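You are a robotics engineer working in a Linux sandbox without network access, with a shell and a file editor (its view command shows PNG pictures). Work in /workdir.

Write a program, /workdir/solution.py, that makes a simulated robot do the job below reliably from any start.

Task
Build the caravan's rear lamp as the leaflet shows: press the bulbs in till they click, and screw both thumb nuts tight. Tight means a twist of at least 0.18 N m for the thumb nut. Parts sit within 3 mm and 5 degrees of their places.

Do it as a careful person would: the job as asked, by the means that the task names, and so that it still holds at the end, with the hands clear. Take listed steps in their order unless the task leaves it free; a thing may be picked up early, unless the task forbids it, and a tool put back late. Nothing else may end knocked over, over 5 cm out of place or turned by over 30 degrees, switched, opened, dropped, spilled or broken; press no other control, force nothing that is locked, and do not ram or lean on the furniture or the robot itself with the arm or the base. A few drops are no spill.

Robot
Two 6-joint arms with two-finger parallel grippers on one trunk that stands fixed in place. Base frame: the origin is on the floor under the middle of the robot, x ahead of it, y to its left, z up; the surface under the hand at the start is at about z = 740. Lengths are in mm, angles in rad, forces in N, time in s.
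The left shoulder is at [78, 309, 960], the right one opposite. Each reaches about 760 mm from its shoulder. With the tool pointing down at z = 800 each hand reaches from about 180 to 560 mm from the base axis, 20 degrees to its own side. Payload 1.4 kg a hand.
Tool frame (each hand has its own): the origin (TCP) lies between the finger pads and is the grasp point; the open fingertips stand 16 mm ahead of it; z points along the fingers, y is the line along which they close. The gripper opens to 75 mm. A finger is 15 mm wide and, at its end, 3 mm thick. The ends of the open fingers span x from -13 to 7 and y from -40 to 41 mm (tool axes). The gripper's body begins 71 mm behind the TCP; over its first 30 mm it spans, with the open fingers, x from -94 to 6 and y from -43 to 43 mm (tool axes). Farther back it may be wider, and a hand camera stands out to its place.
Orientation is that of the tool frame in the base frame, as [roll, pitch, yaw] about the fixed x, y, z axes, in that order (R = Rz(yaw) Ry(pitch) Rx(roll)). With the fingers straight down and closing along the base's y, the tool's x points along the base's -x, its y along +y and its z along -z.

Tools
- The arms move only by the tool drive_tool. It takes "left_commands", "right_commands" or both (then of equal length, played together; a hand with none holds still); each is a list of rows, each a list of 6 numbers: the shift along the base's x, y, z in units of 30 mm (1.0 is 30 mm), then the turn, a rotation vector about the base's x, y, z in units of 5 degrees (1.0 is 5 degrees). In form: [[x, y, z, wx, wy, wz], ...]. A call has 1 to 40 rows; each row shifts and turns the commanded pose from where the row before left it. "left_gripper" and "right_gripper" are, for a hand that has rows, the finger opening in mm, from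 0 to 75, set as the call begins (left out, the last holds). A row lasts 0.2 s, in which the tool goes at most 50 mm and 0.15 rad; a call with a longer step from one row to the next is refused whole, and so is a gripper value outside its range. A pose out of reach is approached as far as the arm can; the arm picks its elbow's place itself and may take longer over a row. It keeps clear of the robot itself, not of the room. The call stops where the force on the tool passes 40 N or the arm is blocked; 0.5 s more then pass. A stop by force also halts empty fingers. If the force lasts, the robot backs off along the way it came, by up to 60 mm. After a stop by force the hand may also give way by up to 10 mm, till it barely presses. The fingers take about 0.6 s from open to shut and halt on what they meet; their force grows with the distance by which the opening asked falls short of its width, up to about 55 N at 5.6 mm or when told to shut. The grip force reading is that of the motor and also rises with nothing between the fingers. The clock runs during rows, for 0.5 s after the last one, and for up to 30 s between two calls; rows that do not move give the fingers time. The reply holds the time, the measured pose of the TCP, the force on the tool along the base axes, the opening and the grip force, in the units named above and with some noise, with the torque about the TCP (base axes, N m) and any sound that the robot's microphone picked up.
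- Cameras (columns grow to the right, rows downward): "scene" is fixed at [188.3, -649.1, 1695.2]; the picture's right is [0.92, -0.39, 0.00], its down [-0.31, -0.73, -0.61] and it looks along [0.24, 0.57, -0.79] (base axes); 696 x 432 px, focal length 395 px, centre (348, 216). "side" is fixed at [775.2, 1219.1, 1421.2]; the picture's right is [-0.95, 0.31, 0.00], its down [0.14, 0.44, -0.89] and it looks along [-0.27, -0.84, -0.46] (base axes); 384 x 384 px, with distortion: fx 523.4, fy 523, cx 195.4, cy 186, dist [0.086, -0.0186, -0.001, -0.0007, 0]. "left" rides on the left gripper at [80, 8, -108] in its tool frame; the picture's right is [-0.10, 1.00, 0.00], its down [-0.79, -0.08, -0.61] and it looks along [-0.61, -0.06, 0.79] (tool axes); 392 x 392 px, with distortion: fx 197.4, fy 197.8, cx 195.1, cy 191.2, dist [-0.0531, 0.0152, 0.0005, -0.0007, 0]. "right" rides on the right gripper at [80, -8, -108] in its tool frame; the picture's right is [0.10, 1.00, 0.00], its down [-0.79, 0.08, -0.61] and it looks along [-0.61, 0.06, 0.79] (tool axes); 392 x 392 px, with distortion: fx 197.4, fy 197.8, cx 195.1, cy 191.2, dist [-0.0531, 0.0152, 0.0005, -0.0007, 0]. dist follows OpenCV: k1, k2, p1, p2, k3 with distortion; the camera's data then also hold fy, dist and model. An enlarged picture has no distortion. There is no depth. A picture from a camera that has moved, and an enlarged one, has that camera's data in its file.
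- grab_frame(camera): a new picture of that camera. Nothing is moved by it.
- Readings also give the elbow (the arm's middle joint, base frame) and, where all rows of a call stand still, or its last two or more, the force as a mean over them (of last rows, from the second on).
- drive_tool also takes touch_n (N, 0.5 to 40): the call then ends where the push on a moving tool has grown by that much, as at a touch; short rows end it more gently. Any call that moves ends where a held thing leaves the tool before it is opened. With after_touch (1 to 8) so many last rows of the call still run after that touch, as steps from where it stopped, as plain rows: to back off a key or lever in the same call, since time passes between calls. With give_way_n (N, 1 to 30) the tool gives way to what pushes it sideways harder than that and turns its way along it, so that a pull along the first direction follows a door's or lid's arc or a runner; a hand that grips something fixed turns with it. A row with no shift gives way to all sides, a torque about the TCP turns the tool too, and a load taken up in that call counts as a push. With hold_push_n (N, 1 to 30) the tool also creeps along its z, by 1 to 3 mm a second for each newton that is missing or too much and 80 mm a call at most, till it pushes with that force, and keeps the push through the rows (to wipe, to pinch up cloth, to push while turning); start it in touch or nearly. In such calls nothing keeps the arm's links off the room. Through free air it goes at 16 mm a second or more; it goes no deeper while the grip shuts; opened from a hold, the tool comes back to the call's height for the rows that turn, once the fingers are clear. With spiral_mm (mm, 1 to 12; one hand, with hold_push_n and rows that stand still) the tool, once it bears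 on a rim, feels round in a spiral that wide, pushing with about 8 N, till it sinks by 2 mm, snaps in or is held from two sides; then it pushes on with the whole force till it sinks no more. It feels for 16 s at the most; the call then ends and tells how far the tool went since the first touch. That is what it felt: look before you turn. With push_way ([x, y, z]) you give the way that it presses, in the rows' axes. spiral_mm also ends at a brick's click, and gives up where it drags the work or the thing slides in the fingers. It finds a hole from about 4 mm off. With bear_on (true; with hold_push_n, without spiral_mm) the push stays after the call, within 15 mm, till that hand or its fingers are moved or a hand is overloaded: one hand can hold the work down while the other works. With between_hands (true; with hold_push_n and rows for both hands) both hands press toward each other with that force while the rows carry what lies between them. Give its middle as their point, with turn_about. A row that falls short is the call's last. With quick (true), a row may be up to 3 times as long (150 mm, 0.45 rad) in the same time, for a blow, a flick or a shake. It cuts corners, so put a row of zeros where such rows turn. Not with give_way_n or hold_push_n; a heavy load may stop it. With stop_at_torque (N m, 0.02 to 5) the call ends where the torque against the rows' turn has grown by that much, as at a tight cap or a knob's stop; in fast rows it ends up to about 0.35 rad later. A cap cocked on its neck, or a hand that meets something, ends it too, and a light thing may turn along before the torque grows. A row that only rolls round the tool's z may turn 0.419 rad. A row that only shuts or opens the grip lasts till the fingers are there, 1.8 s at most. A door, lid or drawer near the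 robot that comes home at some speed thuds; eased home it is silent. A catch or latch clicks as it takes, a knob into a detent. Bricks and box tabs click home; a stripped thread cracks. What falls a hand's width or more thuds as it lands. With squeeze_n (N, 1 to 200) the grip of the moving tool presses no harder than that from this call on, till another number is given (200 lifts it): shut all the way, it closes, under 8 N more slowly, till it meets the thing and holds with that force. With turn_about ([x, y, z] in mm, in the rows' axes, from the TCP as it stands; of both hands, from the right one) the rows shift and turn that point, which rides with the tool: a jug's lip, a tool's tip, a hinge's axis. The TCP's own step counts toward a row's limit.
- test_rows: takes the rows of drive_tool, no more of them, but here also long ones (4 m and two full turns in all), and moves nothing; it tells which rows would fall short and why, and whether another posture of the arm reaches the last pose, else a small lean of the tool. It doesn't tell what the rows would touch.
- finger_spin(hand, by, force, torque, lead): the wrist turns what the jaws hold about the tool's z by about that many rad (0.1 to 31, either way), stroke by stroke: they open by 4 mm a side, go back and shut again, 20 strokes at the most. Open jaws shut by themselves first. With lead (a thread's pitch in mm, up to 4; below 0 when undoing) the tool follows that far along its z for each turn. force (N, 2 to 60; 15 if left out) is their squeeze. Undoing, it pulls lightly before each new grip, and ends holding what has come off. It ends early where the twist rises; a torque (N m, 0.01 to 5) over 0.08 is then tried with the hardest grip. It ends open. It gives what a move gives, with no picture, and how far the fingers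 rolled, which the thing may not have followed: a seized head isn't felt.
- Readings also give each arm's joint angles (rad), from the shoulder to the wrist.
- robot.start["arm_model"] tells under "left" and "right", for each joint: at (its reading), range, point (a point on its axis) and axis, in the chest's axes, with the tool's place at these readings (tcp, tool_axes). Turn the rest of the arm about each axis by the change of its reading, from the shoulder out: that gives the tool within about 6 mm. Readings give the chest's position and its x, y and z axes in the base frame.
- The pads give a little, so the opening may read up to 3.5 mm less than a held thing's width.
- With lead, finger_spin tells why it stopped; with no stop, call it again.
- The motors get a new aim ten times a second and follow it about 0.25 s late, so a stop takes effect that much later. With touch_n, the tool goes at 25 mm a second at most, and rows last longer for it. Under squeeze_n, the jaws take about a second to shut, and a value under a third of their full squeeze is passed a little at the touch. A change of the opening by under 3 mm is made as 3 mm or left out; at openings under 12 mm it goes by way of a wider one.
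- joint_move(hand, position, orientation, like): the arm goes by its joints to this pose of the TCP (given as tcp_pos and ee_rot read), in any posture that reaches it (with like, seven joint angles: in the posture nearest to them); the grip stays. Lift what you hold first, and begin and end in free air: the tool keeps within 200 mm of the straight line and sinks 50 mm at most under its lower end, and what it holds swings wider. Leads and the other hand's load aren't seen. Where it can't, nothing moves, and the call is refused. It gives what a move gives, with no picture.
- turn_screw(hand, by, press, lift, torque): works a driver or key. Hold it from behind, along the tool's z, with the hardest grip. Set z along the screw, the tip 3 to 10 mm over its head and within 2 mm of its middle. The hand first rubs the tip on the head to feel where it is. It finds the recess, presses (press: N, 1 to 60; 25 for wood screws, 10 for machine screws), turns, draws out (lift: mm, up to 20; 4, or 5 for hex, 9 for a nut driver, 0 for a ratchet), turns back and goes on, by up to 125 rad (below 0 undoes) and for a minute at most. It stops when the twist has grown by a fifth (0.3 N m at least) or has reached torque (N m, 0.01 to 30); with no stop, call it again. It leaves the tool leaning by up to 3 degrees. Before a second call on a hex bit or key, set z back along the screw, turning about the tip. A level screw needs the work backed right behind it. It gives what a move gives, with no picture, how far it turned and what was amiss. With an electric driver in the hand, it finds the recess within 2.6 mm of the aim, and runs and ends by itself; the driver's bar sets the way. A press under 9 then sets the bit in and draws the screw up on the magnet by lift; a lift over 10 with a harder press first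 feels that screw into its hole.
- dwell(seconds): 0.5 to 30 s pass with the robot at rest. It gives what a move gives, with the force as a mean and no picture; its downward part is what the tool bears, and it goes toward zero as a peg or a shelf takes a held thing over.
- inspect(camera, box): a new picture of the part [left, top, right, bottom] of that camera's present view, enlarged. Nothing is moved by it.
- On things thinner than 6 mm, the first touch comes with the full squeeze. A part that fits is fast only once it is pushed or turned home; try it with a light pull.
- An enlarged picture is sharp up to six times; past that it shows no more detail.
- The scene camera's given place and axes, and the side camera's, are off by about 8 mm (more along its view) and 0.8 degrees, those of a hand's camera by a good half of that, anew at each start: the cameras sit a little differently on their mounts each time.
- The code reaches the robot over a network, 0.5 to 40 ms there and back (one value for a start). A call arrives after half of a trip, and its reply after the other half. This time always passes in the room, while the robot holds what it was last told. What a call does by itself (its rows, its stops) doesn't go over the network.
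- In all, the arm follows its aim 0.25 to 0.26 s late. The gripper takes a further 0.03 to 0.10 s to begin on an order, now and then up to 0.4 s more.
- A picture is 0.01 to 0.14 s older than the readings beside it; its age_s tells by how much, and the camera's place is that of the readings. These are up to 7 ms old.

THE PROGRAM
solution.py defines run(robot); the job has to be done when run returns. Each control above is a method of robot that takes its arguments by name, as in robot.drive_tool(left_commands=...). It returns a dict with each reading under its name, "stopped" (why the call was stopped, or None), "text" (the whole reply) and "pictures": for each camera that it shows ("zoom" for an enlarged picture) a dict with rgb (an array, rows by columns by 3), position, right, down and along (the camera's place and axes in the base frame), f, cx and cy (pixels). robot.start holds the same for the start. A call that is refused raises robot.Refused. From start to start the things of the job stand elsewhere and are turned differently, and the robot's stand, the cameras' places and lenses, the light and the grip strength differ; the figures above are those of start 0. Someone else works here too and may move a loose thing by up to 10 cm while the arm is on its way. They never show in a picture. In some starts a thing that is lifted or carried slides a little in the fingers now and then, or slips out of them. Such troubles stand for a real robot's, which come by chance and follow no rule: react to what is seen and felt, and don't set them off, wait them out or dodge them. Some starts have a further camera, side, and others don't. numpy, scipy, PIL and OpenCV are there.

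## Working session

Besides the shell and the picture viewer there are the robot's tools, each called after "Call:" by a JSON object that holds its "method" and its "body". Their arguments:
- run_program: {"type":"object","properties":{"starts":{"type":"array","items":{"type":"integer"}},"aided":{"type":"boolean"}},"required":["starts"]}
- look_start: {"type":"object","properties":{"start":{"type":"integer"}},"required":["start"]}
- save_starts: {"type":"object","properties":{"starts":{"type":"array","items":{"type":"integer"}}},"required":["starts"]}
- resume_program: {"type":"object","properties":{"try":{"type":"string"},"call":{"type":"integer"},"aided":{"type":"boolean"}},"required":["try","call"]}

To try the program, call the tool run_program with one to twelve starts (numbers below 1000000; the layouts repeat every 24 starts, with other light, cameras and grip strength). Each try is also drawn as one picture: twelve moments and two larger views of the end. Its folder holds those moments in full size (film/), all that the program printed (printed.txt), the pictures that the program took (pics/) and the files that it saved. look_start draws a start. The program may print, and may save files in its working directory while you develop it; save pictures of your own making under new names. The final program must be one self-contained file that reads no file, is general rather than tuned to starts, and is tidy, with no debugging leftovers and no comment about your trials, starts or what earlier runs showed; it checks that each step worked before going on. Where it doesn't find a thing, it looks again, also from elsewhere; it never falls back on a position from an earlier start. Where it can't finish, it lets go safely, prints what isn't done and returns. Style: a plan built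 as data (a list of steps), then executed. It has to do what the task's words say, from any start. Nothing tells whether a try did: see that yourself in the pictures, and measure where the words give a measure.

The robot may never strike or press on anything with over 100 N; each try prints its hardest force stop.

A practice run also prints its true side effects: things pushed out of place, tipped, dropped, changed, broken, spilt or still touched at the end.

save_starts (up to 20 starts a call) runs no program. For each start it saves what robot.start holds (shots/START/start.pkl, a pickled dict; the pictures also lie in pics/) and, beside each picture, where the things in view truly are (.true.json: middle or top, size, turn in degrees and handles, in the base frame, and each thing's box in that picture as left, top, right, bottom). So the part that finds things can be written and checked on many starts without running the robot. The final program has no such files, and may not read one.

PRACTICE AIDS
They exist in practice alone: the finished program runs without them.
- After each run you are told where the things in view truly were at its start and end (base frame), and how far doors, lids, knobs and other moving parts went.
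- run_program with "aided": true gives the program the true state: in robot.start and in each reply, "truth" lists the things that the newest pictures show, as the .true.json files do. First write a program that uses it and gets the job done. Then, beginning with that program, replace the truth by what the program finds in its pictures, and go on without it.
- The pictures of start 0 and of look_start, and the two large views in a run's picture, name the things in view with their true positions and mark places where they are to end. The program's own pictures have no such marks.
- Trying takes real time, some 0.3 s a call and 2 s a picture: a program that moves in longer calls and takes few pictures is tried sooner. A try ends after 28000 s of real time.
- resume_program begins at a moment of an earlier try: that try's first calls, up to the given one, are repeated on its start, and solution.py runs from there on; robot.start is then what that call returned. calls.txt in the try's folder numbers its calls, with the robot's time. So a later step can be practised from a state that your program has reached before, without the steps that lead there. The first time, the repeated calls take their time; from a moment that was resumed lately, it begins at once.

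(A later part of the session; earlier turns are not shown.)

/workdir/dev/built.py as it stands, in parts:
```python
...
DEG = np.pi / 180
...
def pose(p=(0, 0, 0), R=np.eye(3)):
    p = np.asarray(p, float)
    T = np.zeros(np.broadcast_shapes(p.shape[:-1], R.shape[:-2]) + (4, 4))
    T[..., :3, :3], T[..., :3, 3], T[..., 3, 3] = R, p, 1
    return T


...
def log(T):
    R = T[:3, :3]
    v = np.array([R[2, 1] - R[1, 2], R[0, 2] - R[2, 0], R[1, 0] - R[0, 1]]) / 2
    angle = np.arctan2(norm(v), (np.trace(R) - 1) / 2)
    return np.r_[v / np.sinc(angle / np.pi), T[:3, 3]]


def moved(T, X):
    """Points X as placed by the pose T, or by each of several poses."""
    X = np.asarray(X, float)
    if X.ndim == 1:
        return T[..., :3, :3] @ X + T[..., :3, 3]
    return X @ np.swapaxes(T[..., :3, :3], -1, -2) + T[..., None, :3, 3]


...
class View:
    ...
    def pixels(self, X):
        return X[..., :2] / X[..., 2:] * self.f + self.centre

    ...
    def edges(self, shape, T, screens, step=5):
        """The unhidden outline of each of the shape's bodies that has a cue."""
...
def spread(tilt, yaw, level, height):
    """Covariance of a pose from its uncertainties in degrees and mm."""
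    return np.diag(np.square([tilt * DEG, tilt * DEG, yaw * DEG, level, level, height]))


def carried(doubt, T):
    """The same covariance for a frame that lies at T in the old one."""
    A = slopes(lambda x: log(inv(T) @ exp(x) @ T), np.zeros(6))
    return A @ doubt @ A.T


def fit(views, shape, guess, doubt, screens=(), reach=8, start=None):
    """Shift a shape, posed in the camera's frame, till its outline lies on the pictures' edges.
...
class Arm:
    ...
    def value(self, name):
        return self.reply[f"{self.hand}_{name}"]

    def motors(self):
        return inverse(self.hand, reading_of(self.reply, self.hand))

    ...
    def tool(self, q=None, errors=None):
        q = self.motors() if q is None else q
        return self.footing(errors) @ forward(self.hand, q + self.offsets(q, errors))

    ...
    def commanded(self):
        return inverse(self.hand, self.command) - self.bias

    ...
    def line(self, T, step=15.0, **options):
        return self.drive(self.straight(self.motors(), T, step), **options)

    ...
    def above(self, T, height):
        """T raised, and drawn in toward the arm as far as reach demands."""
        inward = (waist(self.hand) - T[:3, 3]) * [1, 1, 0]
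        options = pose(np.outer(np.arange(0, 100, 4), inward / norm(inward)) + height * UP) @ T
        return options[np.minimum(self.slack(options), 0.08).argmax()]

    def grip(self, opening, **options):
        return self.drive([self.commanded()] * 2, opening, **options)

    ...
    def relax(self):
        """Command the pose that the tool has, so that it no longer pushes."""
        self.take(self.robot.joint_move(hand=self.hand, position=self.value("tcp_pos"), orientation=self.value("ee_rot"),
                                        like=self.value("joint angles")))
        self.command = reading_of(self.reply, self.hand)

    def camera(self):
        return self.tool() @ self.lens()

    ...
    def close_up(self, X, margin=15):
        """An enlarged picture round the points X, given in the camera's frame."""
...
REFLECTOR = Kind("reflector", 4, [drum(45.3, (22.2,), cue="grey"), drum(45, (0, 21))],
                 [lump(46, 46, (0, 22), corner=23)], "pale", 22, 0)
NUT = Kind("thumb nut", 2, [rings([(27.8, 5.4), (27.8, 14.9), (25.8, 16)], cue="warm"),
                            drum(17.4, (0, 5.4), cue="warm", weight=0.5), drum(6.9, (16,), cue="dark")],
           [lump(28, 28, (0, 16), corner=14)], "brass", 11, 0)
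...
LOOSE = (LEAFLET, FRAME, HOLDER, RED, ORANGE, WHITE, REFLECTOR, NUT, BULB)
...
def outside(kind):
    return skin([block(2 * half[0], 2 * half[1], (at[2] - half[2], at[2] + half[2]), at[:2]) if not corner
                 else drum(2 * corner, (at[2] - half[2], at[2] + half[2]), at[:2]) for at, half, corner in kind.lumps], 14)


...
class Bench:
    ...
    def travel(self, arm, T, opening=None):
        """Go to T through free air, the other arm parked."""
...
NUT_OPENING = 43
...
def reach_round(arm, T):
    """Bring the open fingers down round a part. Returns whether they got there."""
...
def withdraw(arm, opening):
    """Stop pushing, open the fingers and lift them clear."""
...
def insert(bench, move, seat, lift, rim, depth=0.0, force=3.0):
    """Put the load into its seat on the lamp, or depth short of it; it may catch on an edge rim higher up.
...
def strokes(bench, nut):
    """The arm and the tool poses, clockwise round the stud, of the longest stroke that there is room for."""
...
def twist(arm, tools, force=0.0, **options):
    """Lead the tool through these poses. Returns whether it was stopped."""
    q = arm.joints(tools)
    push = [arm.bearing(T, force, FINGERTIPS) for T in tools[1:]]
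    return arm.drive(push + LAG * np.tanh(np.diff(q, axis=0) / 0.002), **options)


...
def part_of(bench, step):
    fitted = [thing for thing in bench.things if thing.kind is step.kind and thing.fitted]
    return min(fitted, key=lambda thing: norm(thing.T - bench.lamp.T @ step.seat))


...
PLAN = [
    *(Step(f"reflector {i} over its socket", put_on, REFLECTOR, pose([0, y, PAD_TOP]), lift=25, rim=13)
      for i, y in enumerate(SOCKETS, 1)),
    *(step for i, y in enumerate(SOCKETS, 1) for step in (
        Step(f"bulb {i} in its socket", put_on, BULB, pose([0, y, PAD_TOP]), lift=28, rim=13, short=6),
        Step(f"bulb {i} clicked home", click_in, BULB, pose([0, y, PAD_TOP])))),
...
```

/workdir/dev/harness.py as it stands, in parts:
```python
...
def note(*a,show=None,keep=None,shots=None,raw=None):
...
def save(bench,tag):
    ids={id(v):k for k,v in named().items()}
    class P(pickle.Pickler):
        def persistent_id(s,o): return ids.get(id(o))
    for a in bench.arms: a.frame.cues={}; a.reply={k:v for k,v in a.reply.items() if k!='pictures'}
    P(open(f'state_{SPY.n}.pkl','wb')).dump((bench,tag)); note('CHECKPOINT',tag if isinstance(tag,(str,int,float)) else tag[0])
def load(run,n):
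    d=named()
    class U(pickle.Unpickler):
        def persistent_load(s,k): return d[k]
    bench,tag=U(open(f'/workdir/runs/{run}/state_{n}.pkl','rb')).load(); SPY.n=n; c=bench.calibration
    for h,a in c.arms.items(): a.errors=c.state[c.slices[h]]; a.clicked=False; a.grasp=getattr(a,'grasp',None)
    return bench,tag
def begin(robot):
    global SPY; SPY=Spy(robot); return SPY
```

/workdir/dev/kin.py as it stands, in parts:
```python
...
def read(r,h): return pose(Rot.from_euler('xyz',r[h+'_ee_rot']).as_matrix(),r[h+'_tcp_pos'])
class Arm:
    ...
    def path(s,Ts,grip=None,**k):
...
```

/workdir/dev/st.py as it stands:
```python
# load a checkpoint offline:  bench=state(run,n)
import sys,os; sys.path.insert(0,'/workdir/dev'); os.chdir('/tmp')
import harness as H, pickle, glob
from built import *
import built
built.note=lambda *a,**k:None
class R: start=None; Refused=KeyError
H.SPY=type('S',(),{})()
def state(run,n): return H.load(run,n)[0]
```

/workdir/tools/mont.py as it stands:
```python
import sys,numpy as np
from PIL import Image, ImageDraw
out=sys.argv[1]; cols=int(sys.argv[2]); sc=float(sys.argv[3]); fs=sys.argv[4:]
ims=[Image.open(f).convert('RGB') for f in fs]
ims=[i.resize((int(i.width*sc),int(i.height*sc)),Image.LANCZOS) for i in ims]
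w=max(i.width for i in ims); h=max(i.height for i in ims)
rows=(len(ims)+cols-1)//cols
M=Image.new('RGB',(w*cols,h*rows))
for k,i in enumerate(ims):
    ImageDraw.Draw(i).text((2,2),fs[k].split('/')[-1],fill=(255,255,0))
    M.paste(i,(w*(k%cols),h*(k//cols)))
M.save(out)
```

```bash
cd /workdir && grep -E " free | grip " runs/030_start11/log.txt | awk 'NR>26 || NR%3==0' | cut -d' ' -f3- | tr -s ' ' | cut -c1-150
```

```text
free 6 tz 0.01 [-4.2, 2.0, 0.2] [-0.33, 0.99, 1.07, 1.08, 0.02, -1.26] [ -0.9 16.3 -15. 12.9 1.8 11.2] [ 0.6 -0.1 0.2] 43.70
free 12 tz 0.03 [-2.3, 1.6, 0.4] [-0.34, 1.07, 0.91, 1.16, 0.01, -0.86] [ -4.4 17.7 -15.8 9.4 2.5 7.3] [-0. 0.7 0.7] 43.70
free 18 tz 0.01 [-0.8, 0.1, 1.0] [-0.37, 1.15, 0.76, 1.23, 0.02, -0.47] [-5.3 12.6 -7.9 6. 0.6 10.5] [0.6 0.4 0.3] 43.70
free 24 tz 0.07 [0.9, 0.5, 0.4] [-0.4, 1.19, 0.68, 1.26, 0.02, -0.08] [ -3.9 15. -14.9 15.8 3. 7.6] [ 1.4 -0.2 -0.3] 43.70
free 30 tz 0.06 [9.2, -3.8, 0.6] [-0.43, 1.18, 0.7, 1.25, 0.01, 0.3] [-8.9 -5.7 1.8 8.1 10.1 10.5] [3.8 2.4 1.1] 43.40
free 36 tz 0.01 [7.0, -2.5, 0.6] [-0.46, 1.13, 0.8, 1.2, 0.01, 0.69] [ -6.3 -13.3 13.3 -2.3 12.1 9.9] [2.9 1.9 0.8] 43.70
free 42 tz 0.03 [4.1, -1.8, -0.8] [-0.49, 1.06, 0.96, 1.13, 0.02, 1.09] [ -4. -20.5 15. -3.9 2.9 3.7] [ 1.3 0.1 -2.2] 43.70
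free 48 tz 0.09 [0.0, 0.7, 0.4] [-0.5, 0.97, 1.12, 1.05, 0.01, 1.5] [ -6.6 -18.5 14.1 -4.1 7.3 9.1] [ 2.2 2.4 -1.2] 43.70
grip 4 tz 0.08 [-5.6, 1.7, 0.3] [-0.33, 0.97, 1.12, 1.06, 0.01, -1.4] [ 3.7 10.8 -11.2 7.8 3.5 9.9] [-1.1 -1.3 -1.5] 26.60
grip 6 tz 0.04 [-1.6, -0.4, 0.0] [-0.33, 0.99, 1.09, 1.07, 0.02, -1.27] [ 1.2 19.8 -27.9 20.3 1.4 17.5] [-1.2 -0.9 -1.3] 26.60
grip 8 tz 0.06 [-4.8, 1.0, 0.6] [-0.33, 1.02, 1.03, 1.1, 0.02, -1.13] [ 0.9 18.8 -25.3 16. 0.9 16.3] [-1.3 -0.4 -1.1] 26.60
grip 10 tz 0.04 [-3.0, 0.5, -0.2] [-0.34, 1.04, 0.98, 1.12, 0.02, -1.0] [ -0.8 21.4 -29.7 18.9 -0.5 18.1] [-1.7 -1.2 -0.9] 26.60
grip 12 tz 0.08 [-5.2, 1.6, -0.6] [-0.35, 1.08, 0.91, 1.16, 0.02, -0.86] [ -0.9 12.3 -14. 6.2 -0.9 12.8] [-1.8 -1.2 -1.2] 26.60
grip 14 tz 0.03 [-4.7, 1.8, -0.5] [-0.36, 1.1, 0.88, 1.17, 0.01, -0.73] [ -0. 24.1 -35.5 20.6 2.9 14.4] [-2.4 -0.8 -1.1] 26.60
grip 16 tz 0.06 [-4.8, 0.4, 0.3] [-0.36, 1.12, 0.84, 1.19, 0.01, -0.6] [ -0.5 28.2 -43.8 26.9 2.8 14.6] [-2.3 -0.7 -1.2] 26.60
grip 18 tz 0.05 [-5.1, 1.7, -0.4] [-0.37, 1.15, 0.78, 1.22, 0.01, -0.47] [ -1. 20.4 -29.8 15.6 2.8 16.8] [-2.2 -0.6 -1.3] 26.60
grip 20 tz 0.00 [-2.5, 1.3, 0.1] [-0.38, 1.17, 0.74, 1.24, 0.02, -0.34] [ -2.3 20.2 -28.5 14. 2.3 13.9] [-2. 0. -1.] 26.60
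grip 22 tz 0.07 [-4.3, 1.4, -0.4] [-0.39, 1.18, 0.71, 1.26, 0.02, -0.21] [ -2.3 18.9 -26.7 11.5 2.4 13.5] [-2.3 0.2 -1. ] 26.60
grip 24 tz 0.05 [-9.8, 2.9, 0.3] [-0.4, 1.2, 0.67, 1.28, 0.01, -0.09] [-2.8 8.5 -9.3 -1.3 3.4 16.6] [-2.2 0.5 -1.3] 26.60
grip 26 tz 0.04 [5.1, -1.6, 2.3] [-0.41, 1.2, 0.68, 1.27, 0.01, 0.04] [ -2.7 9.3 -20.5 7.8 4. 14.4] [-1.6 0.3 -0.9] 26.60
grip 28 tz 0.06 [0.8, -0.2, 0.6] [-0.43, 1.19, 0.7, 1.26, 0.02, 0.18] [ -3.2 0.9 -18.5 9.4 3.2 10.5] [-1.6 0.7 -0.9] 26.60
grip 30 tz 0.04 [0.2, 1.5, -0.4] [-0.44, 1.18, 0.71, 1.25, 0.01, 0.3] [-3.2 -5.5 -9.4 2.4 3.8 12.1] [-1.5 0.7 -1. ] 26.60
grip 32 tz 0.06 [5.0, -2.1, -0.2] [-0.45, 1.17, 0.73, 1.24, 0.02, 0.43] [-4.2 -8.8 -2.2 -0.7 3.4 16.7] [-1. 0.8 -0.8] 26.60
grip 34 tz 0.03 [6.4, -3.3, 0.0] [-0.46, 1.14, 0.79, 1.21, 0.02, 0.56] [ -4.7 1.7 -21.8 13.7 3. 7.9] [-0.9 1.3 -0.8] 26.60
grip 36 tz 0.06 [4.7, -0.2, 0.0] [-0.46, 1.12, 0.82, 1.2, 0.02, 0.69] [-5.4 -5.9 -7.6 3.7 2.9 16.7] [-0.9 1.4 -0.8] 26.60
grip 38 tz 0.05 [8.2, -3.0, 0.2] [-0.47, 1.1, 0.87, 1.17, 0.02, 0.82] [-4.8 -6.4 -4.9 3.6 3.2 15.9] [-0.5 1. -0.5] 26.60
grip 40 tz 0.04 [7.2, -2.8, -0.1] [-0.48, 1.07, 0.93, 1.14, 0.02, 0.96] [ -5.3 -2.3 -12.9 10.9 2.4 7. ] [-0.1 1.2 -0.6] 26.60
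grip 42 tz 0.06 [4.0, -1.8, -0.3] [-0.49, 1.05, 0.97, 1.12, 0.02, 1.08] [ -5.7 -10.2 0.4 2.5 3.9 18. ] [ 0.1 1.5 -0.9] 26.60
grip 44 tz 0.05 [6.4, -2.3, 0.8] [-0.49, 1.01, 1.04, 1.08, 0.02, 1.23] [ -5.7 -0.1 -17.7 17.6 2. 4.5] [ 0.4 1.5 -0.8] 26.60
grip 46 tz 0.09 [5.2, -2.1, 1.3] [-0.5, 0.99, 1.08, 1.07, 0.02, 1.35] [-5.3 -7.6 -3.9 8.7 3.1 16.9] [ 0.6 1.5 -0.8] 26.60
grip 48 tz 0.05 [4.5, -1.5, 0.2] [-0.5, 0.96, 1.13, 1.04, 0.02, 1.49] [-4.4 -9.1 -1.2 7.4 1.7 12.4] [ 0.9 1.3 -0.8] 26.60
grip 50 tz 0.06 [4.6, -1.8, 0.1] [-0.5, 0.94, 1.17, 1.03, 0.02, 1.63] [ -3.5 -13.6 7.5 0.8 1.2 15.4] [ 1.3 1.3 -0.8] 26.60
grip 2 tz 0.06 [-5.0, 0.5, -0.3] [-0.32, 0.94, 1.17, 1.03, 0.01, -1.54] [ 2.6 10.2 -9.3 6.5 2.9 9.2] [-0.6 -0.6 -1.2] 26.90
grip 4 tz 0.04 [-4.5, 0.9, 0.7] [-0.32, 0.97, 1.13, 1.05, 0.01, -1.41] [ 1.7 16.3 -20.8 15.2 3. 17. ] [-0.7 -0.5 -1.3] 26.90
grip 6 tz 0.08 [0.9, -0.5, 0.6] [-0.33, 0.99, 1.08, 1.08, 0.02, -1.27] [ 0.7 15.5 -18.2 12.7 1. 19.4] [-0.4 -0.5 -0.9] 26.90
grip 8 tz 0.04 [-5.6, 1.8, -0.6] [-0.33, 1.03, 1.02, 1.11, 0.02, -1.13] [ 0.3 11.7 -12.7 7.2 1.3 11.1] [-1.1 -0.7 -1.3] 26.90
grip 10 tz 0.05 [-4.4, 0.6, -0.2] [-0.34, 1.05, 0.96, 1.13, 0.02, -1.0] [ -1.2 12.3 -14.4 7.6 -0.9 12.6] [-1.5 -1. -1.3] 26.90
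grip 12 tz 0.06 [-7.6, 2.0, -0.1] [-0.35, 1.08, 0.9, 1.16, 0.02, -0.86] [-1.8 7.8 -6.3 1.5 0.4 9.9] [-1.3 -0.6 -1.5] 26.90
grip 14 tz 0.08 [-1.1, 0.2, -0.1] [-0.35, 1.11, 0.86, 1.18, 0.02, -0.73] [ -1.5 13.9 -16.4 10.2 1.6 12. ] [-1.1 -0.7 -1.2] 26.90
grip 16 tz 0.09 [-7.0, 3.8, -0.2] [-0.36, 1.14, 0.8, 1.22, 0.02, -0.6] [-1. 8.2 -6.1 -0.2 2.5 11. ] [-1.6 -0.6 -1.2] 26.90
grip 18 tz 0.05 [-9.0, 3.0, 0.1] [-0.37, 1.16, 0.76, 1.24, 0.02, -0.47] [-1.8 8.3 -7.1 -0.4 2.3 15.9] [-1.8 -0.4 -1.3] 26.90
grip 20 tz 0.05 [-5.2, 2.9, -0.6] [-0.38, 1.18, 0.72, 1.26, 0.02, -0.34] [-2.1 7.8 -5.7 -1.4 1.5 14.1] [-1.8 -0.3 -1.2] 26.90
grip 22 tz 0.04 [-6.6, 2.7, -0.1] [-0.39, 1.19, 0.69, 1.27, 0.02, -0.21] [ -2.2 10.5 -10.7 0.8 2.7 13.7] [-2.1 0.1 -1.1] 26.90
grip 24 tz 0.07 [0.0, 1.2, -0.1] [-0.4, 1.2, 0.67, 1.28, 0.01, -0.08] [-2. 9.8 -9.3 2.4 3.9 13.5] [-1.4 -0.1 -0.9] 26.90
grip 26 tz 0.05 [-2.6, 0.5, 0.9] [-0.41, 1.2, 0.66, 1.28, 0.02, 0.04] [-2.9 0.9 -3.8 -2.5 3.1 14.2] [-1.2 0.1 -0.8] 26.90
grip 28 tz 0.09 [6.4, -2.7, 0.7] [-0.43, 1.19, 0.69, 1.26, 0.02, 0.18] [-3.1 -4.2 -7.5 3.5 3.2 7.6] [-1. 0.5 -0.7] 26.90
grip 30 tz 0.05 [1.9, -1.1, 0.8] [-0.44, 1.18, 0.72, 1.25, 0.02, 0.3] [ -4.4 -2.5 -13.3 7.2 2.6 11.9] [-0.9 0.8 -0.7] 26.90
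grip 32 tz 0.06 [-1.1, 0.2, -1.1] [-0.45, 1.17, 0.73, 1.24, 0.02, 0.43] [-5.2 -9.4 -2.4 0.1 -1.1 11.6] [-0.9 0.7 -1.2] 26.90
grip 34 tz 0.06 [3.5, -2.6, -0.1] [-0.46, 1.15, 0.76, 1.23, 0.02, 0.56] [ -4.7 -14.1 7.9 -7. 1.4 10.8] [-0.6 0.7 -0.9] 26.90
grip 36 tz 0.05 [5.7, -2.6, -0.3] [-0.47, 1.13, 0.81, 1.2, 0.02, 0.69] [ -4.3 -10.5 1.8 -1.2 2.9 10.8] [-0.3 0.7 -0.7] 26.90
grip 38 tz 0.07 [5.8, -2.9, 0.2] [-0.47, 1.1, 0.86, 1.18, 0.02, 0.82] [ -4.6 -14.1 7.7 -4.9 2.6 9.1] [-0.1 0.8 -1. ] 26.90
grip 40 tz 0.05 [4.7, -1.9, 1.2] [-0.48, 1.08, 0.91, 1.15, 0.02, 0.96] [ -4.6 -12.3 4.5 -2.1 3.4 8.7] [ 0. 0.9 -0.9] 26.90
grip 42 tz 0.06 [5.8, -3.3, 0.8] [-0.49, 1.05, 0.97, 1.12, 0.02, 1.09] [ -4.9 -10.2 0.4 1.7 2.5 6.8] [ 0.2 1. -0.9] 26.90
grip 44 tz 0.06 [3.9, -2.1, -0.1] [-0.49, 1.02, 1.02, 1.1, 0.02, 1.22] [ -5.3 -11.5 3.5 0.6 1.5 14.8] [ 0.2 1. -0.9] 26.90
grip 46 tz 0.07 [-1.0, -0.5, 0.4] [-0.5, 0.99, 1.07, 1.07, 0.02, 1.35] [ -4.8 -13. 5.1 0.1 2. 17.4] [ 0.2 1.2 -1.1] 26.90
grip 48 tz 0.07 [3.9, -0.7, 0.5] [-0.5, 0.97, 1.12, 1.06, 0.02, 1.49] [ -4.7 -17.8 15.4 -7.6 0.2 16.9] [ 0.8 1.1 -0.8] 26.90
grip 50 tz 0.06 [5.6, -3.1, 0.3] [-0.5, 0.94, 1.18, 1.02, 0.02, 1.64] [ -4.5 -11.2 3.4 2. -1.8 2.3] [ 1.1 1.2 -0.8] 26.90
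```

```bash
cd /workdir && cat > solution.py <<'EOF'
import sys; sys.path.insert(0,'/workdir/dev')
import harness as H
from built import *
from harness import note
from PIL import Image
def run(robot):
    spy=H.begin(robot); bench,k=H.load('029_start11',1409)
    nut=part_of(bench,PLAN[18]); arm,tools=strokes(bench,nut)
    at,last=len(tools)//2,len(tools)-1
    bench.travel(arm, arm.above(tools[at], 45), NUT_OPENING)
    arm.line(arm.above(tools[at], 22)); reach_round(arm, tools[at])
    def tell(w,at): note('X',w,at,np.round(arm.value('ft_torque'),2).tolist(),arm.value('force'),'roll %.2f'%arm.motors()[5],(arm.commanded()-arm.motors())*1e3,(arm.tool()-tools[at])[:3,3],log(inv(tools[at])@arm.tool())[:3]/DEG,arm.value('opening'))
    def pic(n): Image.fromarray(arm.close_up(moved(inv(arm.camera())@nut.T,outside(NUT)),25).rgb).save(f'h{n}.png')
    for s in range(3):
        twist(arm, tools[np.linspace(at, 0, at // 4 + 2).astype(int)], quick=True)
        arm.grip(0, squeeze_n=45); at=0
        if not twist(arm, tools[np.linspace(at, last, (last - at) // 2 + 2).astype(int)], 1.5, stop_at_torque=0.22, may_stop=True):
            at=last; tell('ran free',at); arm.relax(); arm.grip(NUT_OPENING); continue
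        at=norm((tools - arm.tool())[:, :3, :3], axis=(1, 2)).argmin(); tell('stop',at)
        for i in range(3):
            if at<last: twist(arm,tools[at:at+2]); at+=1; tell('step',at)
        pic(f'{s}a')
        arm.grip(34); tell('opened',at); pic(f'{s}b')
        arm.grip(0,squeeze_n=45); tell('regrip',at)
        for i in range(4):
            if at<last: twist(arm,tools[at:at+2]); at+=1; tell('step',at)
        arm.relax(); arm.grip(NUT_OPENING)
    withdraw(arm,NUT_OPENING)
EOF
```

```text
(no output)
```

Call:
{"method": "resume_program", "body": {"try": "029_start11", "call": 1409}}

```text
start 11: the program ran to its end; ended at 2091 s after 37 calls; force stops 0; side effects: none; picture: runs/031_start11/film.png
truly, at the start (base frame, mm): lamp reflector middle [344.0, 43.0, 751.0], turned -34.0 degrees; orange lens middle [284.0, -373.0, 769.0], turned -163.0 degrees; lamp reflector middle [568.0, 288.0, 751.0], turned 76.0 degrees; red lens middle [532.0, 488.0, 769.0], turned 154.0 degrees; lamp reflector middle [403.0, -429.0, 751.0], turned -171.0 degrees; white lens middle [371.0, 292.0, 769.0], turned -30.0 degrees; lamp reflector middle [732.0, -311.0, 751.0], turned 27.0 degrees; red lens middle [534.0, -331.0, 769.0], turned 27.0 degrees; lens frame middle [639.0, 48.0, 746.0], turned -89.0 degrees; light bulb middle [732.0, -473.0, 751.0], turned 147.0 degrees; light bulb middle [434.0, -319.0, 751.0], turned -140.0 degrees; light bulb middle [566.0, -552.0, 751.0], turned -55.0 degrees; light bulb middle [630.0, -385.0, 751.0], turned -37.0 degrees; thumb nut middle [407.0, 156.0, 748.0], turned 159.0 degrees; thumb nut middle [535.0, 383.0, 748.0], turned 89.0 degrees; bulb holder middle [540.0, -455.0, 748.0], turned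 -90.0 degrees
truly, at the end (base frame, mm): orange lens middle [495.0, 43.0, 789.0], turned 90.0 degrees; red lens middle [495.0, -19.0, 789.0], turned 90.0 degrees; white lens middle [495.0, -81.0, 789.0], turned -90.0 degrees; red lens middle [419.0, -147.0, 777.0], turned 89.0 degrees; lens frame middle [495.0, -50.0, 770.0], turned -90.0 degrees; thumb nut middle [407.0, 156.0, 748.0], turned 159.0 degrees; thumb nut middle [495.0, 110.0, 788.0], turned 85.0 degrees; bulb holder middle [540.0, -455.0, 748.0], turned -90.0 degrees; rear lamp leaflet middle [826.0, -24.0, 873.0], turned -94.0 degrees
```

```bash
cd /workdir && grep -E " X " runs/031_start11/log.txt | cut -d' ' -f4- | tr -s ' ' | cut -c1-170
```

```text
stop 32 [-0.02, 0.17, -0.06] [-4.6, 2.2, 0.7] roll 0.44 [0.2 2.6 0.7 0.9 1. 0.3] [-1.5 1.4 -2.6] [0.3 0.5 0.4] 26.90
step 33 [-0.35, -0.23, 0.26] [3.7, -0.6, 0.0] roll 0.47 [ -8.1 -23.3 20.7 -14. -2.1 33.6] [-0.8 1. -2.1] [ 0.3 0.3 -1.8] 26.90
step 34 [-0.15, -0.16, 0.28] [4.7, -2.2, 0.2] roll 0.53 [ -9. -22.7 20. -12.5 -3. 39.5] [-0.7 1. -2.1] [ 0.3 0.2 -2.2] 26.90
step 35 [-0.04, 0.07, 0.07] [5.3, -2.2, 0.6] roll 0.62 [ -7.4 -19. 12.6 -8.5 -2.6 18.9] [-0.6 1.1 -2.2] [ 0.3 0.2 -0.9] 26.90
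opened 35 [0.04, 0.03, 0.02] [2.8, -0.9, -0.4] roll 0.63 [ -6.4 -11.5 12.2 -7.3 2.4 9. ] [1.1 1. 1.2] [-0.2 -0.1 -0.3] 33.80
regrip 35 [0.04, 0.1, -0.01] [4.9, -2.2, 0.7] roll 0.63 [-3.6 -7.5 4.3 -5.1 3.5 9.7] [-0.2 0.4 1.3] [-0.2 0. -0.2] 26.60
step 36 [0.0, -0.03, 0.05] [-1.7, 2.1, -0.1] roll 0.69 [ -3.6 -11. 10.1 -9.8 4.9 13.6] [-0.3 0.6 1.2] [-0.2 0.2 -0.4] 26.60
step 37 [-0.07, 0.0, 0.06] [-2.6, 2.6, 1.2] roll 0.75 [ -3.8 -11.2 10.4 -9.4 3.8 13.1] [-0.2 0.5 1.1] [-0.1 0.2 -0.4] 26.60
step 38 [-0.04, 0.0, 0.08] [-3.7, 1.4, 0.4] roll 0.82 [ -4. -11.3 10.6 -9.9 3.3 11.7] [-0.2 0.6 1.1] [-0.1 0.2 -0.3] 26.60
step 39 [-0.01, 0.05, 0.09] [6.0, -2.1, 1.4] roll 0.89 [-4.5 -8.7 6. -4.8 1.7 13. ] [-0. 0.4 1.1] [-0.1 -0. -0.4] 26.60
ran free 50 [0.04, 0.04, 0.06] [5.5, -2.9, 0.0] roll 1.64 [ -1.8 -10.9 16.4 -2.9 9.7 8.5] [ 1.3 1.7 -2.3] [ 0.1 0.2 -0.3] 26.40
ran free 50 [0.07, 0.0, 0.06] [4.6, -1.6, 0.3] roll 1.63 [-4.2 -9.7 15.7 -1.2 9.6 12.8] [ 2. 2.7 -1.9] [-0.1 0.2 -0.7] 26.90
```

```bash
cd /workdir
python - <<'EOF'
import glob,re,collections,numpy as np
d=collections.defaultdict(list)
for f in sorted(glob.glob('/workdir/runs/029_start*/log.txt')):
    prev=''
    for l in open(f):
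        m=re.match(r'#(\d+) \S+ load (.*?) (\d\.\d\d) (\d+) \[(.*?)\] \[(.*?)\] (\d\.\d\d)',l)
        if m:
            k=m[2].split()[-1]; d[k,'fresh' if 'gripped' in prev else 'later'].append((float(m[3]),float(m[7]),np.linalg.norm(np.array(m[6].split(),float)),int(m[4])))
        if ' gripped ' in l or m: prev=l
for k,v in sorted(d.items()):
    v=np.array(v); print(k,len(v),'share',np.percentile(v[:,0],[0,10,50,90]).round(2),'same',np.percentile(v[:,1],[0,10,50,90]).round(2),'shift',np.percentile(v[:,2],[50,90,100]).round(1),'n',np.median(v[:,3]))
EOF
cd runs/029_start11/o; ls *_load.png | wc -l; python /workdir/tools/mont.py /tmp/m.png 6 0.6 $(ls *_load.png | awk 'NR%4==1' | head -24)
```

```text
('bulb', 'fresh') 24 share [0.08 0.37 0.5  0.61] same [0.02 0.04 0.29 0.42] shift [0.7 1.9 6.6] n 68.5
('bulb', 'later') 30 share [0.06 0.14 0.2  0.69] same [0.03 0.06 0.13 0.69] shift [0.4 0.9 2.7] n 68.0
('frame', 'fresh') 6 share [0.79 0.85 0.92 0.98] same [0.41 0.55 0.85 0.95] shift [0.6 1.  1. ] n 269.5
('frame', 'later') 7 share [0.74 0.74 0.78 0.92] same [0.54 0.64 0.79 0.92] shift [0.1 0.2 0.2] n 268.0
('lens', 'fresh') 18 share [0.31 0.56 0.8  0.88] same [0.02 0.25 0.48 0.7 ] shift [0.8 2.  3.9] n 146.5
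('lens', 'later') 32 share [0.13 0.27 0.55 0.84] same [0.1  0.16 0.34 0.81] shift [0.6 2.9 5.9] n 149.5
('nut', 'fresh') 7 share [0.74 0.75 0.76 0.98] same [0.   0.   0.52 0.65] shift [0.7 0.9 1. ] n 52.0
('nut', 'later') 22 share [0.4  0.47 0.55 0.93] same [0.03 0.35 0.46 0.88] shift [0.4 0.5 2.7] n 49.0
('reflector', 'fresh') 17 share [0.48 0.52 0.83 0.9 ] same [0.09 0.11 0.39 0.61] shift [0.8 1.6 2. ] n 67.0
('reflector', 'later') 26 share [0.3  0.42 0.52 0.62] same [0.06 0.26 0.42 0.52] shift [0.3 0.6 2.2] n 67.0
71
```

View /tmp/m.png

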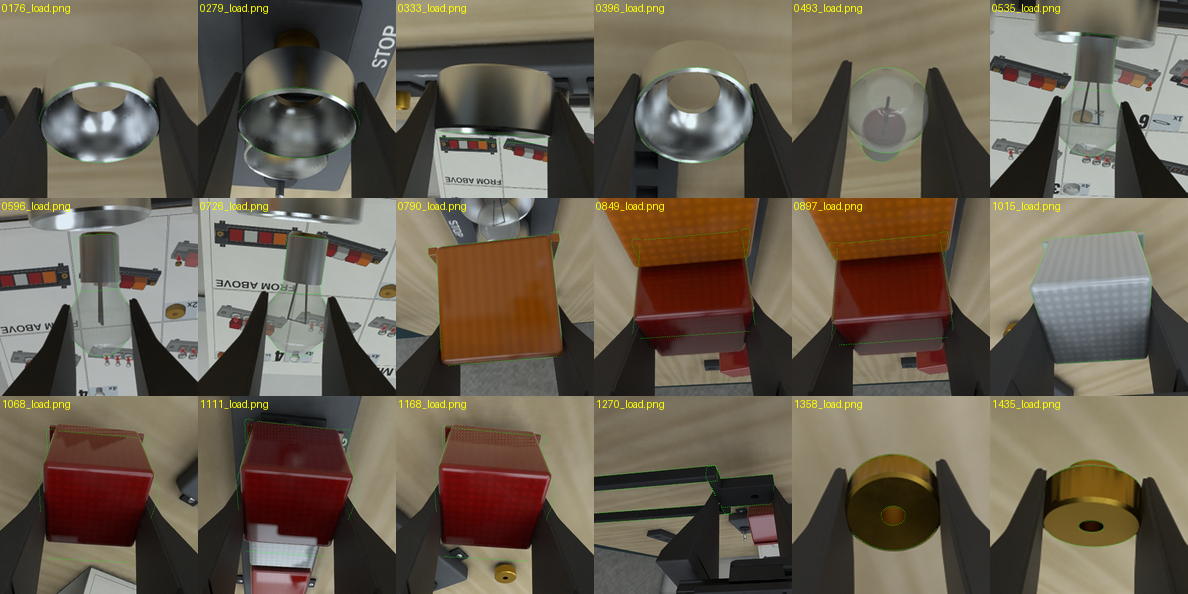

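```bash
cd /workdir && tools/sh 029_start11 1050 1262 "settle|travel|aim|lamp" 135 | cut -d' ' -f1,3- | tr -s ' '; cd runs/029_start11/o; python /workdir/tools/mont.py /tmp/m.png 7 0.5 $(ls *_load.png *_look.png | awk '$1>"1170" && $1<"1262"')
```

```text
#1052 INSERT 0 [-1. -0.6 0.2] [-1.7, -0.6, 5.4] [ -1.8 42. -5.5 6.6 -12.3 6.8]
#1058 left white lens over bulb 3
#1058 CHECKPOINT 15
#1058 move red lens [ 541.4 -329.9 740. ] 2.59 right True 75 4.00 4.00
#1061 flanges 254.33 -0.35
#1061 look red lens 0.86 163 [-0.2 -0.7 0. ] 0.81
#1064 reached [-0.3 -0.8 0.4]
#1065 gripped 55.40 22.00 [-2. -1.1 -1.8]
#1068 load red lens 0.31 136 [ 0.2 -1.9 -0.1] [-0.2 0.3 0. ] 0.14
#1071 load red lens 0.26 141 [ 0. 2.4 -0.4] [ 2.2 -0.2 3.2] 0.10
#1081 INSERT 0 [-0.3 -2.3 11.9] [1.0, 1.0, 9.9] [ 2.8 52.9 21.6 -32.8 -10.5 -3.2]
#1084 load red lens 0.21 136 [ 0. -2. 0.2] [-0.2 0.2 0.2] 0.12
#1098 INSERT 1 [ 0.7 -0.9 10.6] [4.7, 2.0, 10.4] [ -1.9 43.4 33.5 -37. -24. 1. ]
#1101 load red lens 0.28 143 [-0.1 4.3 0.3] [2.1 0.4 0.9] 0.17
#1108 INSERT 2 [ 0.7 -0.4 10.2] [3.2, 2.5, 8.4] [ -2.6 44.8 29.9 -31.8 -10.1 -0. ]
#1111 load red lens 0.27 146 [-0.3 4.2 0.4] [2.2 0.3 1.1] 0.19
#1122 INSERT 3 [0.4 0.4 9.8] [2.8, 2.9, 10.3] [ -4.1 43.4 31.2 -32.6 -15.2 -3.3]
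#1125 load red lens 0.30 145 [-0.3 4.7 0.3] [2.3 0.4 1. ] 0.18
#1135 INSERT 4 [0.4 0.3 9.7] [-3.8, -1.0, 7.2] [ -1.9 50. 18.7 -22.2 -16.6 1.7]
#1138 load red lens 0.30 147 [-0.2 4.5 0.3] [2.4 0.4 1.2] 0.19
#1152 INSERT 5 [ 1. -0.3 9.6] [2.4, 0.9, 10.0] [ 1.7 39.1 38.7 -38. -11.9 -3.4]
#1155 load red lens 0.30 141 [ 0.7 2.3 -0. ] [ 1.2 -0.3 1.8] 0.17
#1162 INSERT 6 [1. 0.4 9.7] [0.4, -0.2, 8.2] [ -0. 44. 30.1 -29.9 -3.1 0.7]
#1164 TROUBLE red lens over bulb 4 the red lens does not go into its seat
#1168 load red lens 0.13 140 [ 0.2 0.9 -0.1] [0.6 0.2 0.6] 0.14
#1170 set down [ 1.1 1.4 10. ]
#1224 survey []
#1224 CHECKPOINT 15
#1224 move red lens [330.5 -7.8 740. ] 2.64 right True 75 0.00 0.00
#1228 flanges 234.49 -0.95
#1228 look red lens 0.86 164 [-0.5 1.4 0. ] 0.90
#1233 reached [-0.1 0.3 0.2]
#1234 gripped 55.40 20.70 [-0.2 0. -1. ]
#1237 load red lens 0.84 134 [-0. 0.5 0.2] [-1. 0.2 0.2] 0.35
#1240 load red lens 0.72 132 [-0.3 -2.4 -0.1] [ 0.6 -0.5 1.3] 0.59
#1248 INSERT 0 [-0.7 0.4 -1. ] [2.8, 1.5, 4.2] [ -4.4 33. 5.3 1.3 -19.6 -4.4]
#1254 left red lens over bulb 4
#1254 CHECKPOINT 16
#1254 move frame [637.8 45.8 740. ] 1.88 left False 73 24.00 24.00
#1258 look frame 0.96 313 [-0.1 0.7 0. ] 0.93
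```

View /tmp/m.png

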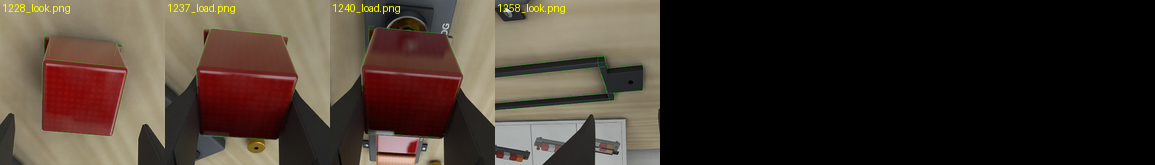

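```bash
cd /workdir && nproc && cat > dev/t30.py <<'EOF'
exec(open('/workdir/dev/st.py').read())
import collections,multiprocessing as mp,copy,time
K={k.name:k for k in LOOSE}
def recue(shape,cue,extra=()):
    out=[]
    for s in shape:
        s=copy.copy(s); s.glossy=False
        if s.cue or extra: s.cue=cue
        out.append(s)
    return out
DOUBT=np.diag(np.square([0.7*DEG,2.5*DEG,0.7*DEG,1.5,0.5,1.5]))
def search(view,shape,hold,eye,down,screens):
    fits=[]
    for d in (0,4,8,12,16):
        h=pose(down*d)@hold
        f=fit([view],shape,eye@h,carried(DOUBT,h),screens,12); fits.append(f)
    return fits
def one(f):
    name,(view,guess,found,hold,tool,screens)=pickle.load(open(f,'rb')); kind=K[name]; eye=guess@inv(hold)
    down=-tool[2,:3]*[1,0,1]; down/=norm(down); out={}
    for var,shape in (('own',kind.shape),('any',recue(kind.shape,'any')),('all',recue(kind.shape,'any',1))):
        if var=='all' and kind is not REFLECTOR: continue
        r=[]
        for off in (0,9):
            h=pose(-down*off)@hold
            fs=search(view,shape,h,eye,down,screens); b=max(fs,key=lambda f:f.share)
            c=np.array([0,0,{'bulb':0}.get(name,0)])
            r+=[b.share,fs[0].share,norm(moved(inv(eye)@b.T,c)-moved(hold,c))]
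        out[var]=r
    return f,name.split()[-1],out
if __name__=='__main__':
    fs=sorted(glob.glob('/workdir/runs/029_*/o/*_load.pkl')); t=time.time()
    R=mp.Pool(4).map(one,fs); pickle.dump(R,open('/tmp/t30.pkl','wb')); print(time.time()-t)
    d=collections.defaultdict(list)
    for f,k,o in R:
        for v,r in o.items(): d[k,v].append(r)
    for k,v in sorted(d.items()):
        v=np.array(v); p=lambda x,q=(0,10,50,90):np.percentile(x,q).round(2).tolist()
        print(k,len(v),'share',p(v[:,0]),'shift',p(v[:,2],(50,75,90)),'>3:',(v[:,2]>3).sum(),'| slid 9: err',p(v[:,5],(50,75,90)),'>3:',(v[:,5]>3).sum(),'gain',p(v[:,3]-v[:,4],(10,50)))
EOF
OMP_NUM_THREADS=1 python dev/t30.py
```

```text
2
36.54563236236572
('bulb', 'any') 54 share [0.4, 0.47, 0.68, 0.93] shift [1.93, 2.96, 7.16] >3: 13 | slid 9: err [1.87, 3.49, 4.87] >3: 19 gain [0.13, 0.31]
('bulb', 'own') 54 share [0.14, 0.16, 0.42, 0.65] shift [1.45, 2.44, 7.74] >3: 11 | slid 9: err [1.3, 2.19, 4.04] >3: 8 gain [0.04, 0.2]
('frame', 'any') 13 share [0.81, 0.84, 0.93, 0.96] shift [0.45, 1.26, 1.96] >3: 1 | slid 9: err [0.59, 0.89, 1.17] >3: 0 gain [0.0, 0.01]
('frame', 'own') 13 share [0.74, 0.75, 0.91, 0.95] shift [0.59, 1.32, 1.54] >3: 1 | slid 9: err [0.58, 1.15, 1.45] >3: 1 gain [0.0, 0.1]
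('lens', 'any') 50 share [0.52, 0.56, 0.91, 0.95] shift [1.73, 7.46, 11.41] >3: 20 | slid 9: err [1.77, 7.54, 10.98] >3: 18 gain [0.03, 0.43]
('lens', 'own') 50 share [0.42, 0.44, 0.77, 0.87] shift [2.31, 8.15, 11.95] >3: 22 | slid 9: err [2.32, 7.61, 10.44] >3: 22 gain [0.02, 0.36]
('nut', 'any') 29 share [0.64, 0.65, 0.81, 1.0] shift [0.77, 1.27, 3.24] >3: 4 | slid 9: err [0.95, 2.85, 3.84] >3: 7 gain [0.2, 0.37]
('nut', 'own') 29 share [0.42, 0.48, 0.62, 0.98] shift [2.74, 6.71, 7.34] >3: 13 | slid 9: err [3.07, 5.97, 6.28] >3: 15 gain [0.05, 0.15]
('reflector', 'all') 43 share [0.58, 0.64, 0.73, 0.78] shift [2.02, 2.65, 3.08] >3: 5 | slid 9: err [1.95, 2.39, 3.15] >3: 6 gain [0.21, 0.39]
('reflector', 'any') 43 share [0.72, 0.83, 0.92, 0.96] shift [2.4, 3.46, 4.09] >3: 15 | slid 9: err [2.69, 3.45, 4.8] >3: 15 gain [0.42, 0.52]
('reflector', 'own') 43 share [0.3, 0.44, 0.58, 0.9] shift [2.86, 4.49, 6.07] >3: 19 | slid 9: err [2.44, 4.78, 5.84] >3: 20 gain [0.22, 0.43]
```

```bash
cd /workdir && python - <<'EOF'
import pickle,numpy as np,collections
R=pickle.load(open('/tmp/t30.pkl','rb'))
d=collections.defaultdict(list)
for f,k,o in R:
    r=o['any']; d[k].append(r[0]-r[1])
    if r[0]-r[1]>0.08 or r[2]>4.5: print(f.split('/')[3][4:],f[-13:-9],k,np.round(r[:3],2),np.round(o['own'][:3],2))
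EOF
```

```text
start11 0819 lens [0.92 0.69 7.67] [ 0.81  0.38 10.13]
start11 0832 lens [0.52 0.49 5.59] [0.43 0.3  8.28]
start11 0849 lens [0.53 0.36 8.37] [0.43 0.32 8.56]
start11 0860 lens [0.54 0.41 7.01] [0.46 0.36 8.31]
start11 0870 lens [0.52 0.43 8.15] [0.44 0.31 7.77]
start11 0880 lens [0.52 0.39 7.39] [0.44 0.31 7.5 ]
start11 0897 lens [0.56 0.43 7.32] [0.44 0.33 7.47]
start11 0913 lens [0.94 0.49 7.48] [0.8  0.57 7.11]
start11 1068 lens [ 0.95  0.27 12.84] [ 0.87  0.13 14.52]
start11 1071 lens [ 0.95  0.47 12.49] [ 0.69  0.27 14.43]
start11 1084 lens [ 0.93  0.43 12.44] [ 0.62  0.28 15.71]
start11 1101 lens [ 0.95  0.39 11.56] [ 0.73  0.28 11.85]
start11 1111 lens [ 0.94  0.35 11.4 ] [ 0.71  0.25 12.98]
start11 1125 lens [ 0.95  0.34 11.39] [ 0.75  0.23 12.77]
start11 1138 lens [ 0.92  0.4  11.31] [ 0.66  0.17 11.54]
start11 1155 lens [ 0.93  0.33 11.15] [ 0.71  0.18 11.58]
start11 1168 lens [ 0.91  0.41 11.48] [ 0.87  0.18 11.86]
start11 1438 nut [1.   0.96 4.56] [0.96 0.96 2.74]
start5 0294 reflector [0.91 0.78 3.94] [0.6  0.49 2.94]
start5 0394 bulb [0.59 0.58 9.53] [0.33 0.33 0.29]
start5 0396 bulb [0.61 0.56 9.65] [0.3  0.26 2.85]
start5 0461 bulb [0.46 0.44 7.2 ] [0.22 0.13 8.53]
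start5 0481 bulb [0.42 0.29 5.53] [0.22 0.22 3.02]
start5 0492 bulb [0.46 0.41 4.55] [0.2  0.2  0.98]
start5 0509 bulb [0.42 0.31 4.92] [ 0.2   0.17 17.41]
start5 1034 nut [0.96 0.86 1.22] [0.98 0.97 2.34]
start7 0304 reflector [0.98 0.97 5.58] [0.53 0.47 3.12]
start7 0362 bulb [ 0.63  0.31 10.96] [0.46 0.46 8.2 ]
start7 0365 bulb [0.88 0.3  8.18] [ 0.18  0.06 11.28]
start7 0577 bulb [0.73 0.49 2.92] [0.58 0.58 1.43]
start7 1025 nut [0.83 0.77 6.32] [0.81 0.75 6.71]
start9 0254 reflector [0.84 0.7  4.11] [0.55 0.48 2.66]
start9 0267 reflector [0.89 0.78 4.04] [0.54 0.51 2.86]
start9 0284 reflector [0.93 0.79 3.93] [0.48 0.48 2.74]
start9 0294 reflector [0.93 0.74 3.63] [0.58 0.56 5.73]
start9 0311 reflector [0.92 0.8  3.56] [0.56 0.53 5.56]
start9 0491 bulb [ 0.55  0.43 11.46] [0.51 0.38 8.82]
start9 0493 bulb [0.61 0.57 7.09] [0.41 0.4  3.98]
start9 0512 bulb [0.52 0.42 3.51] [0.15 0.15 0.61]
```

```bash
cd /workdir && grep -B7 -A1 -h "left the tool" runs/029_start[57]/log.txt | grep -v "settle\|aim" | cut -c1-120; cd runs; python /workdir/tools/mont.py /tmp/m.png 5 0.7 029_start7/o/0362_load.png 029_start7/o/0365_load.png 029_start7/o/0577_load.png $(ls 029_start7/o/*_{load,look}.png | awk -F/ '$3>"1010" && $3<"1260"' | sort -t/ -k3 | head -7)
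```

```text
#646 917s move white lens [652.  569.4 740. ] 2.11 left False 75 52.00 52.00
#646 917s travel 2 25.96 22.96
#649 923s flanges 162.76 0.92
#649 923s look white lens 0.81 198 [-3.4  4.3  0. ] 0.99
#652 928s reached [0.5 1.1 0.7]
#653 930s gripped 55.60 21.70 [-0.   0.1  0. ]
#655 934s STOPPED stopped in row 4 (left hand): the held thing left the tool; the commanded pose is now the measured one
#655 934s TROUBLE white lens over bulb 3 the white lens has slipped out of the fingers
--
#865 1219s CHECKPOINT 17
#865 1219s move thumb nut [393.1 370.8 740. ] 2.22 left True 46 0.00 0.00
#865 1219s travel 2 14.60 11.60
#868 1225s look thumb nut 0.96 69 [-0.4  1.3  0. ] 0.93
#871 1230s reached [ 0.6  0.5 -1.1]
#872 1231s gripped 26.60 25.60 [ 0.2 -0.3 -0.1]
#874 1234s STOPPED stopped in row 1 (left hand): the held thing left the tool; the commanded pose is now the measured on
#874 1234s TROUBLE thumb nut 1 on its stud the thumb nut has slipped out of the fingers
--
#862 1350s travel 2 14.30 11.30
#865 1356s look thumb nut 0.97 69 [ 0.9 -0.6  0. ] 0.94
#870 1366s reached [ 0.5 -0.4 -0.3]
#871 1368s gripped 27.10 26.00 [ 0.8 -0.1  0.8]
#873 1370s STOPPED stopped in row 3 (left hand): the held thing left the tool; the commanded pose is now the measured on
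#873 1370s TROUBLE thumb nut 1 on its stud the thumb nut has slipped out of the fingers
```

View /tmp/m.png

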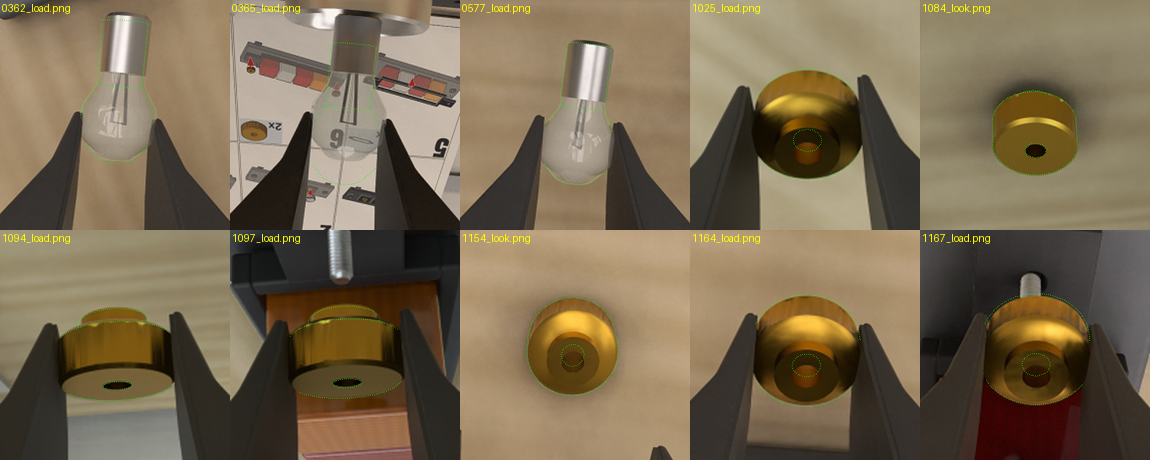

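```bash
cd /workdir && cat > dev/t31.py <<'EOF'
exec(open('/workdir/dev/t30.py').read().split('DOUBT=')[0])
d=collections.defaultdict(list); ims=[]
for f in sorted(glob.glob('/workdir/runs/029_*/o/*_left.pkl')):
    r=pickle.load(open(f,'rb')); kind=K[r['kind']]; v=r['v']; row=[]
    for shape in (kind.shape,recue(kind.shape,'any')):
        C=r['C']@pose([0,0,{NUT:5,BULB:3}.get(kind,0)])
        g=fit([v],shape,C,spread(0.7,1.5,1,2),r['screens'],12); x=log(inv(r['C'])@g.T)
        row+=[g.share,g.count,norm(x[3:5]),x[5]]
    d[kind.name.split()[-1]].append(row)
    if f.split('/')[3]=='029_start7':
        k=200/v.rgb.shape[1]; im=cv2.resize(v.rgb,(200,200))
        for s,X,n in v.edges(shape,g.T,list(r['screens']),3/k):
            for p in v.pixels(X): im[int(p[1]*k),int(p[0]*k)]=(0,255,0)
        ims.append(im)
for k,v in d.items():
    v=np.array(v); p=lambda x,q=(0,10,50,100):np.percentile(x,q).round(2).tolist()
    for o,n in ((0,'own'),(4,'any')): print(k,n,len(v),'share',p(v[:,o]),'n',v[:,o+1].min(),'xy',p(v[:,o+2],(50,90,100)),'z',p(v[:,o+3],(0,50,100)))
from PIL import Image
ims=ims[1:4]+ims[6:8]+ims[9:16]; Image.fromarray(np.vstack([np.hstack(ims[:6]),np.hstack(ims[6:12])])).save('/tmp/m.png')
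EOF
python dev/t31.py
```

```text
reflector own 16 share [0.11, 0.12, 0.21, 0.34] n 78.0 xy [0.71, 1.08, 1.59] z [-2.08, -0.68, 2.61]
reflector any 16 share [0.68, 0.72, 0.8, 0.99] n 78.0 xy [0.51, 1.02, 1.17] z [-1.39, -0.31, 0.91]
bulb own 15 share [0.07, 0.11, 0.21, 0.47] n 55.0 xy [0.39, 1.03, 1.37] z [2.08, 2.38, 6.77]
bulb any 15 share [0.63, 0.66, 0.69, 0.76] n 54.0 xy [0.34, 0.92, 1.16] z [1.24, 1.91, 2.56]
lens own 12 share [0.03, 0.38, 0.79, 1.0] n 77.0 xy [0.85, 1.72, 1.75] z [-1.84, -0.15, 1.39]
lens any 12 share [0.84, 0.85, 0.94, 1.0] n 77.0 xy [0.45, 0.95, 1.8] z [-1.43, 0.2, 0.48]
frame own 3 share [0.56, 0.64, 0.96, 0.98] n 60.0 xy [0.34, 1.52, 1.81] z [0.53, 0.83, 1.02]
frame any 3 share [0.62, 0.66, 0.85, 0.88] n 51.0 xy [1.2, 1.66, 1.77] z [-0.95, -0.2, 0.97]
nut own 6 share [0.68, 0.75, 0.92, 0.98] n 53.0 xy [0.48, 1.24, 1.82] z [0.7, 6.48, 8.17]
nut any 6 share [0.85, 0.89, 0.99, 1.0] n 53.0 xy [0.58, 1.3, 1.84] z [0.45, 6.86, 7.67]Traceback (most recent call last):
  File "/workdir/dev/t31.py", line 19, in <module>
    ims=ims[1:4]+ims[6:8]+ims[9:16]; Image.fromarray(np.vstack([np.hstack(ims[:6]),np.hstack(ims[6:12])])).save('/tmp/m.png')
                                                     ~~~~~~~~~^^^^^^^^^^^^^^^^^^^^^^^^^^^^^^^^^^^^^^^^^^^
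    return _nx.concatenate(arrs, 0, dtype=dtype, casting=casting)
           ~~~~~~~~~~~~~~~^^^^^^^^^^^^^^^^^^^^^^^^^^^^^^^^^^^^^^^
ValueError: all the input array dimensions except for the concatenation axis must match exactly, but along dimension 1, the array at index 0 has size 1200 and the array at index 1 has size 1000
```

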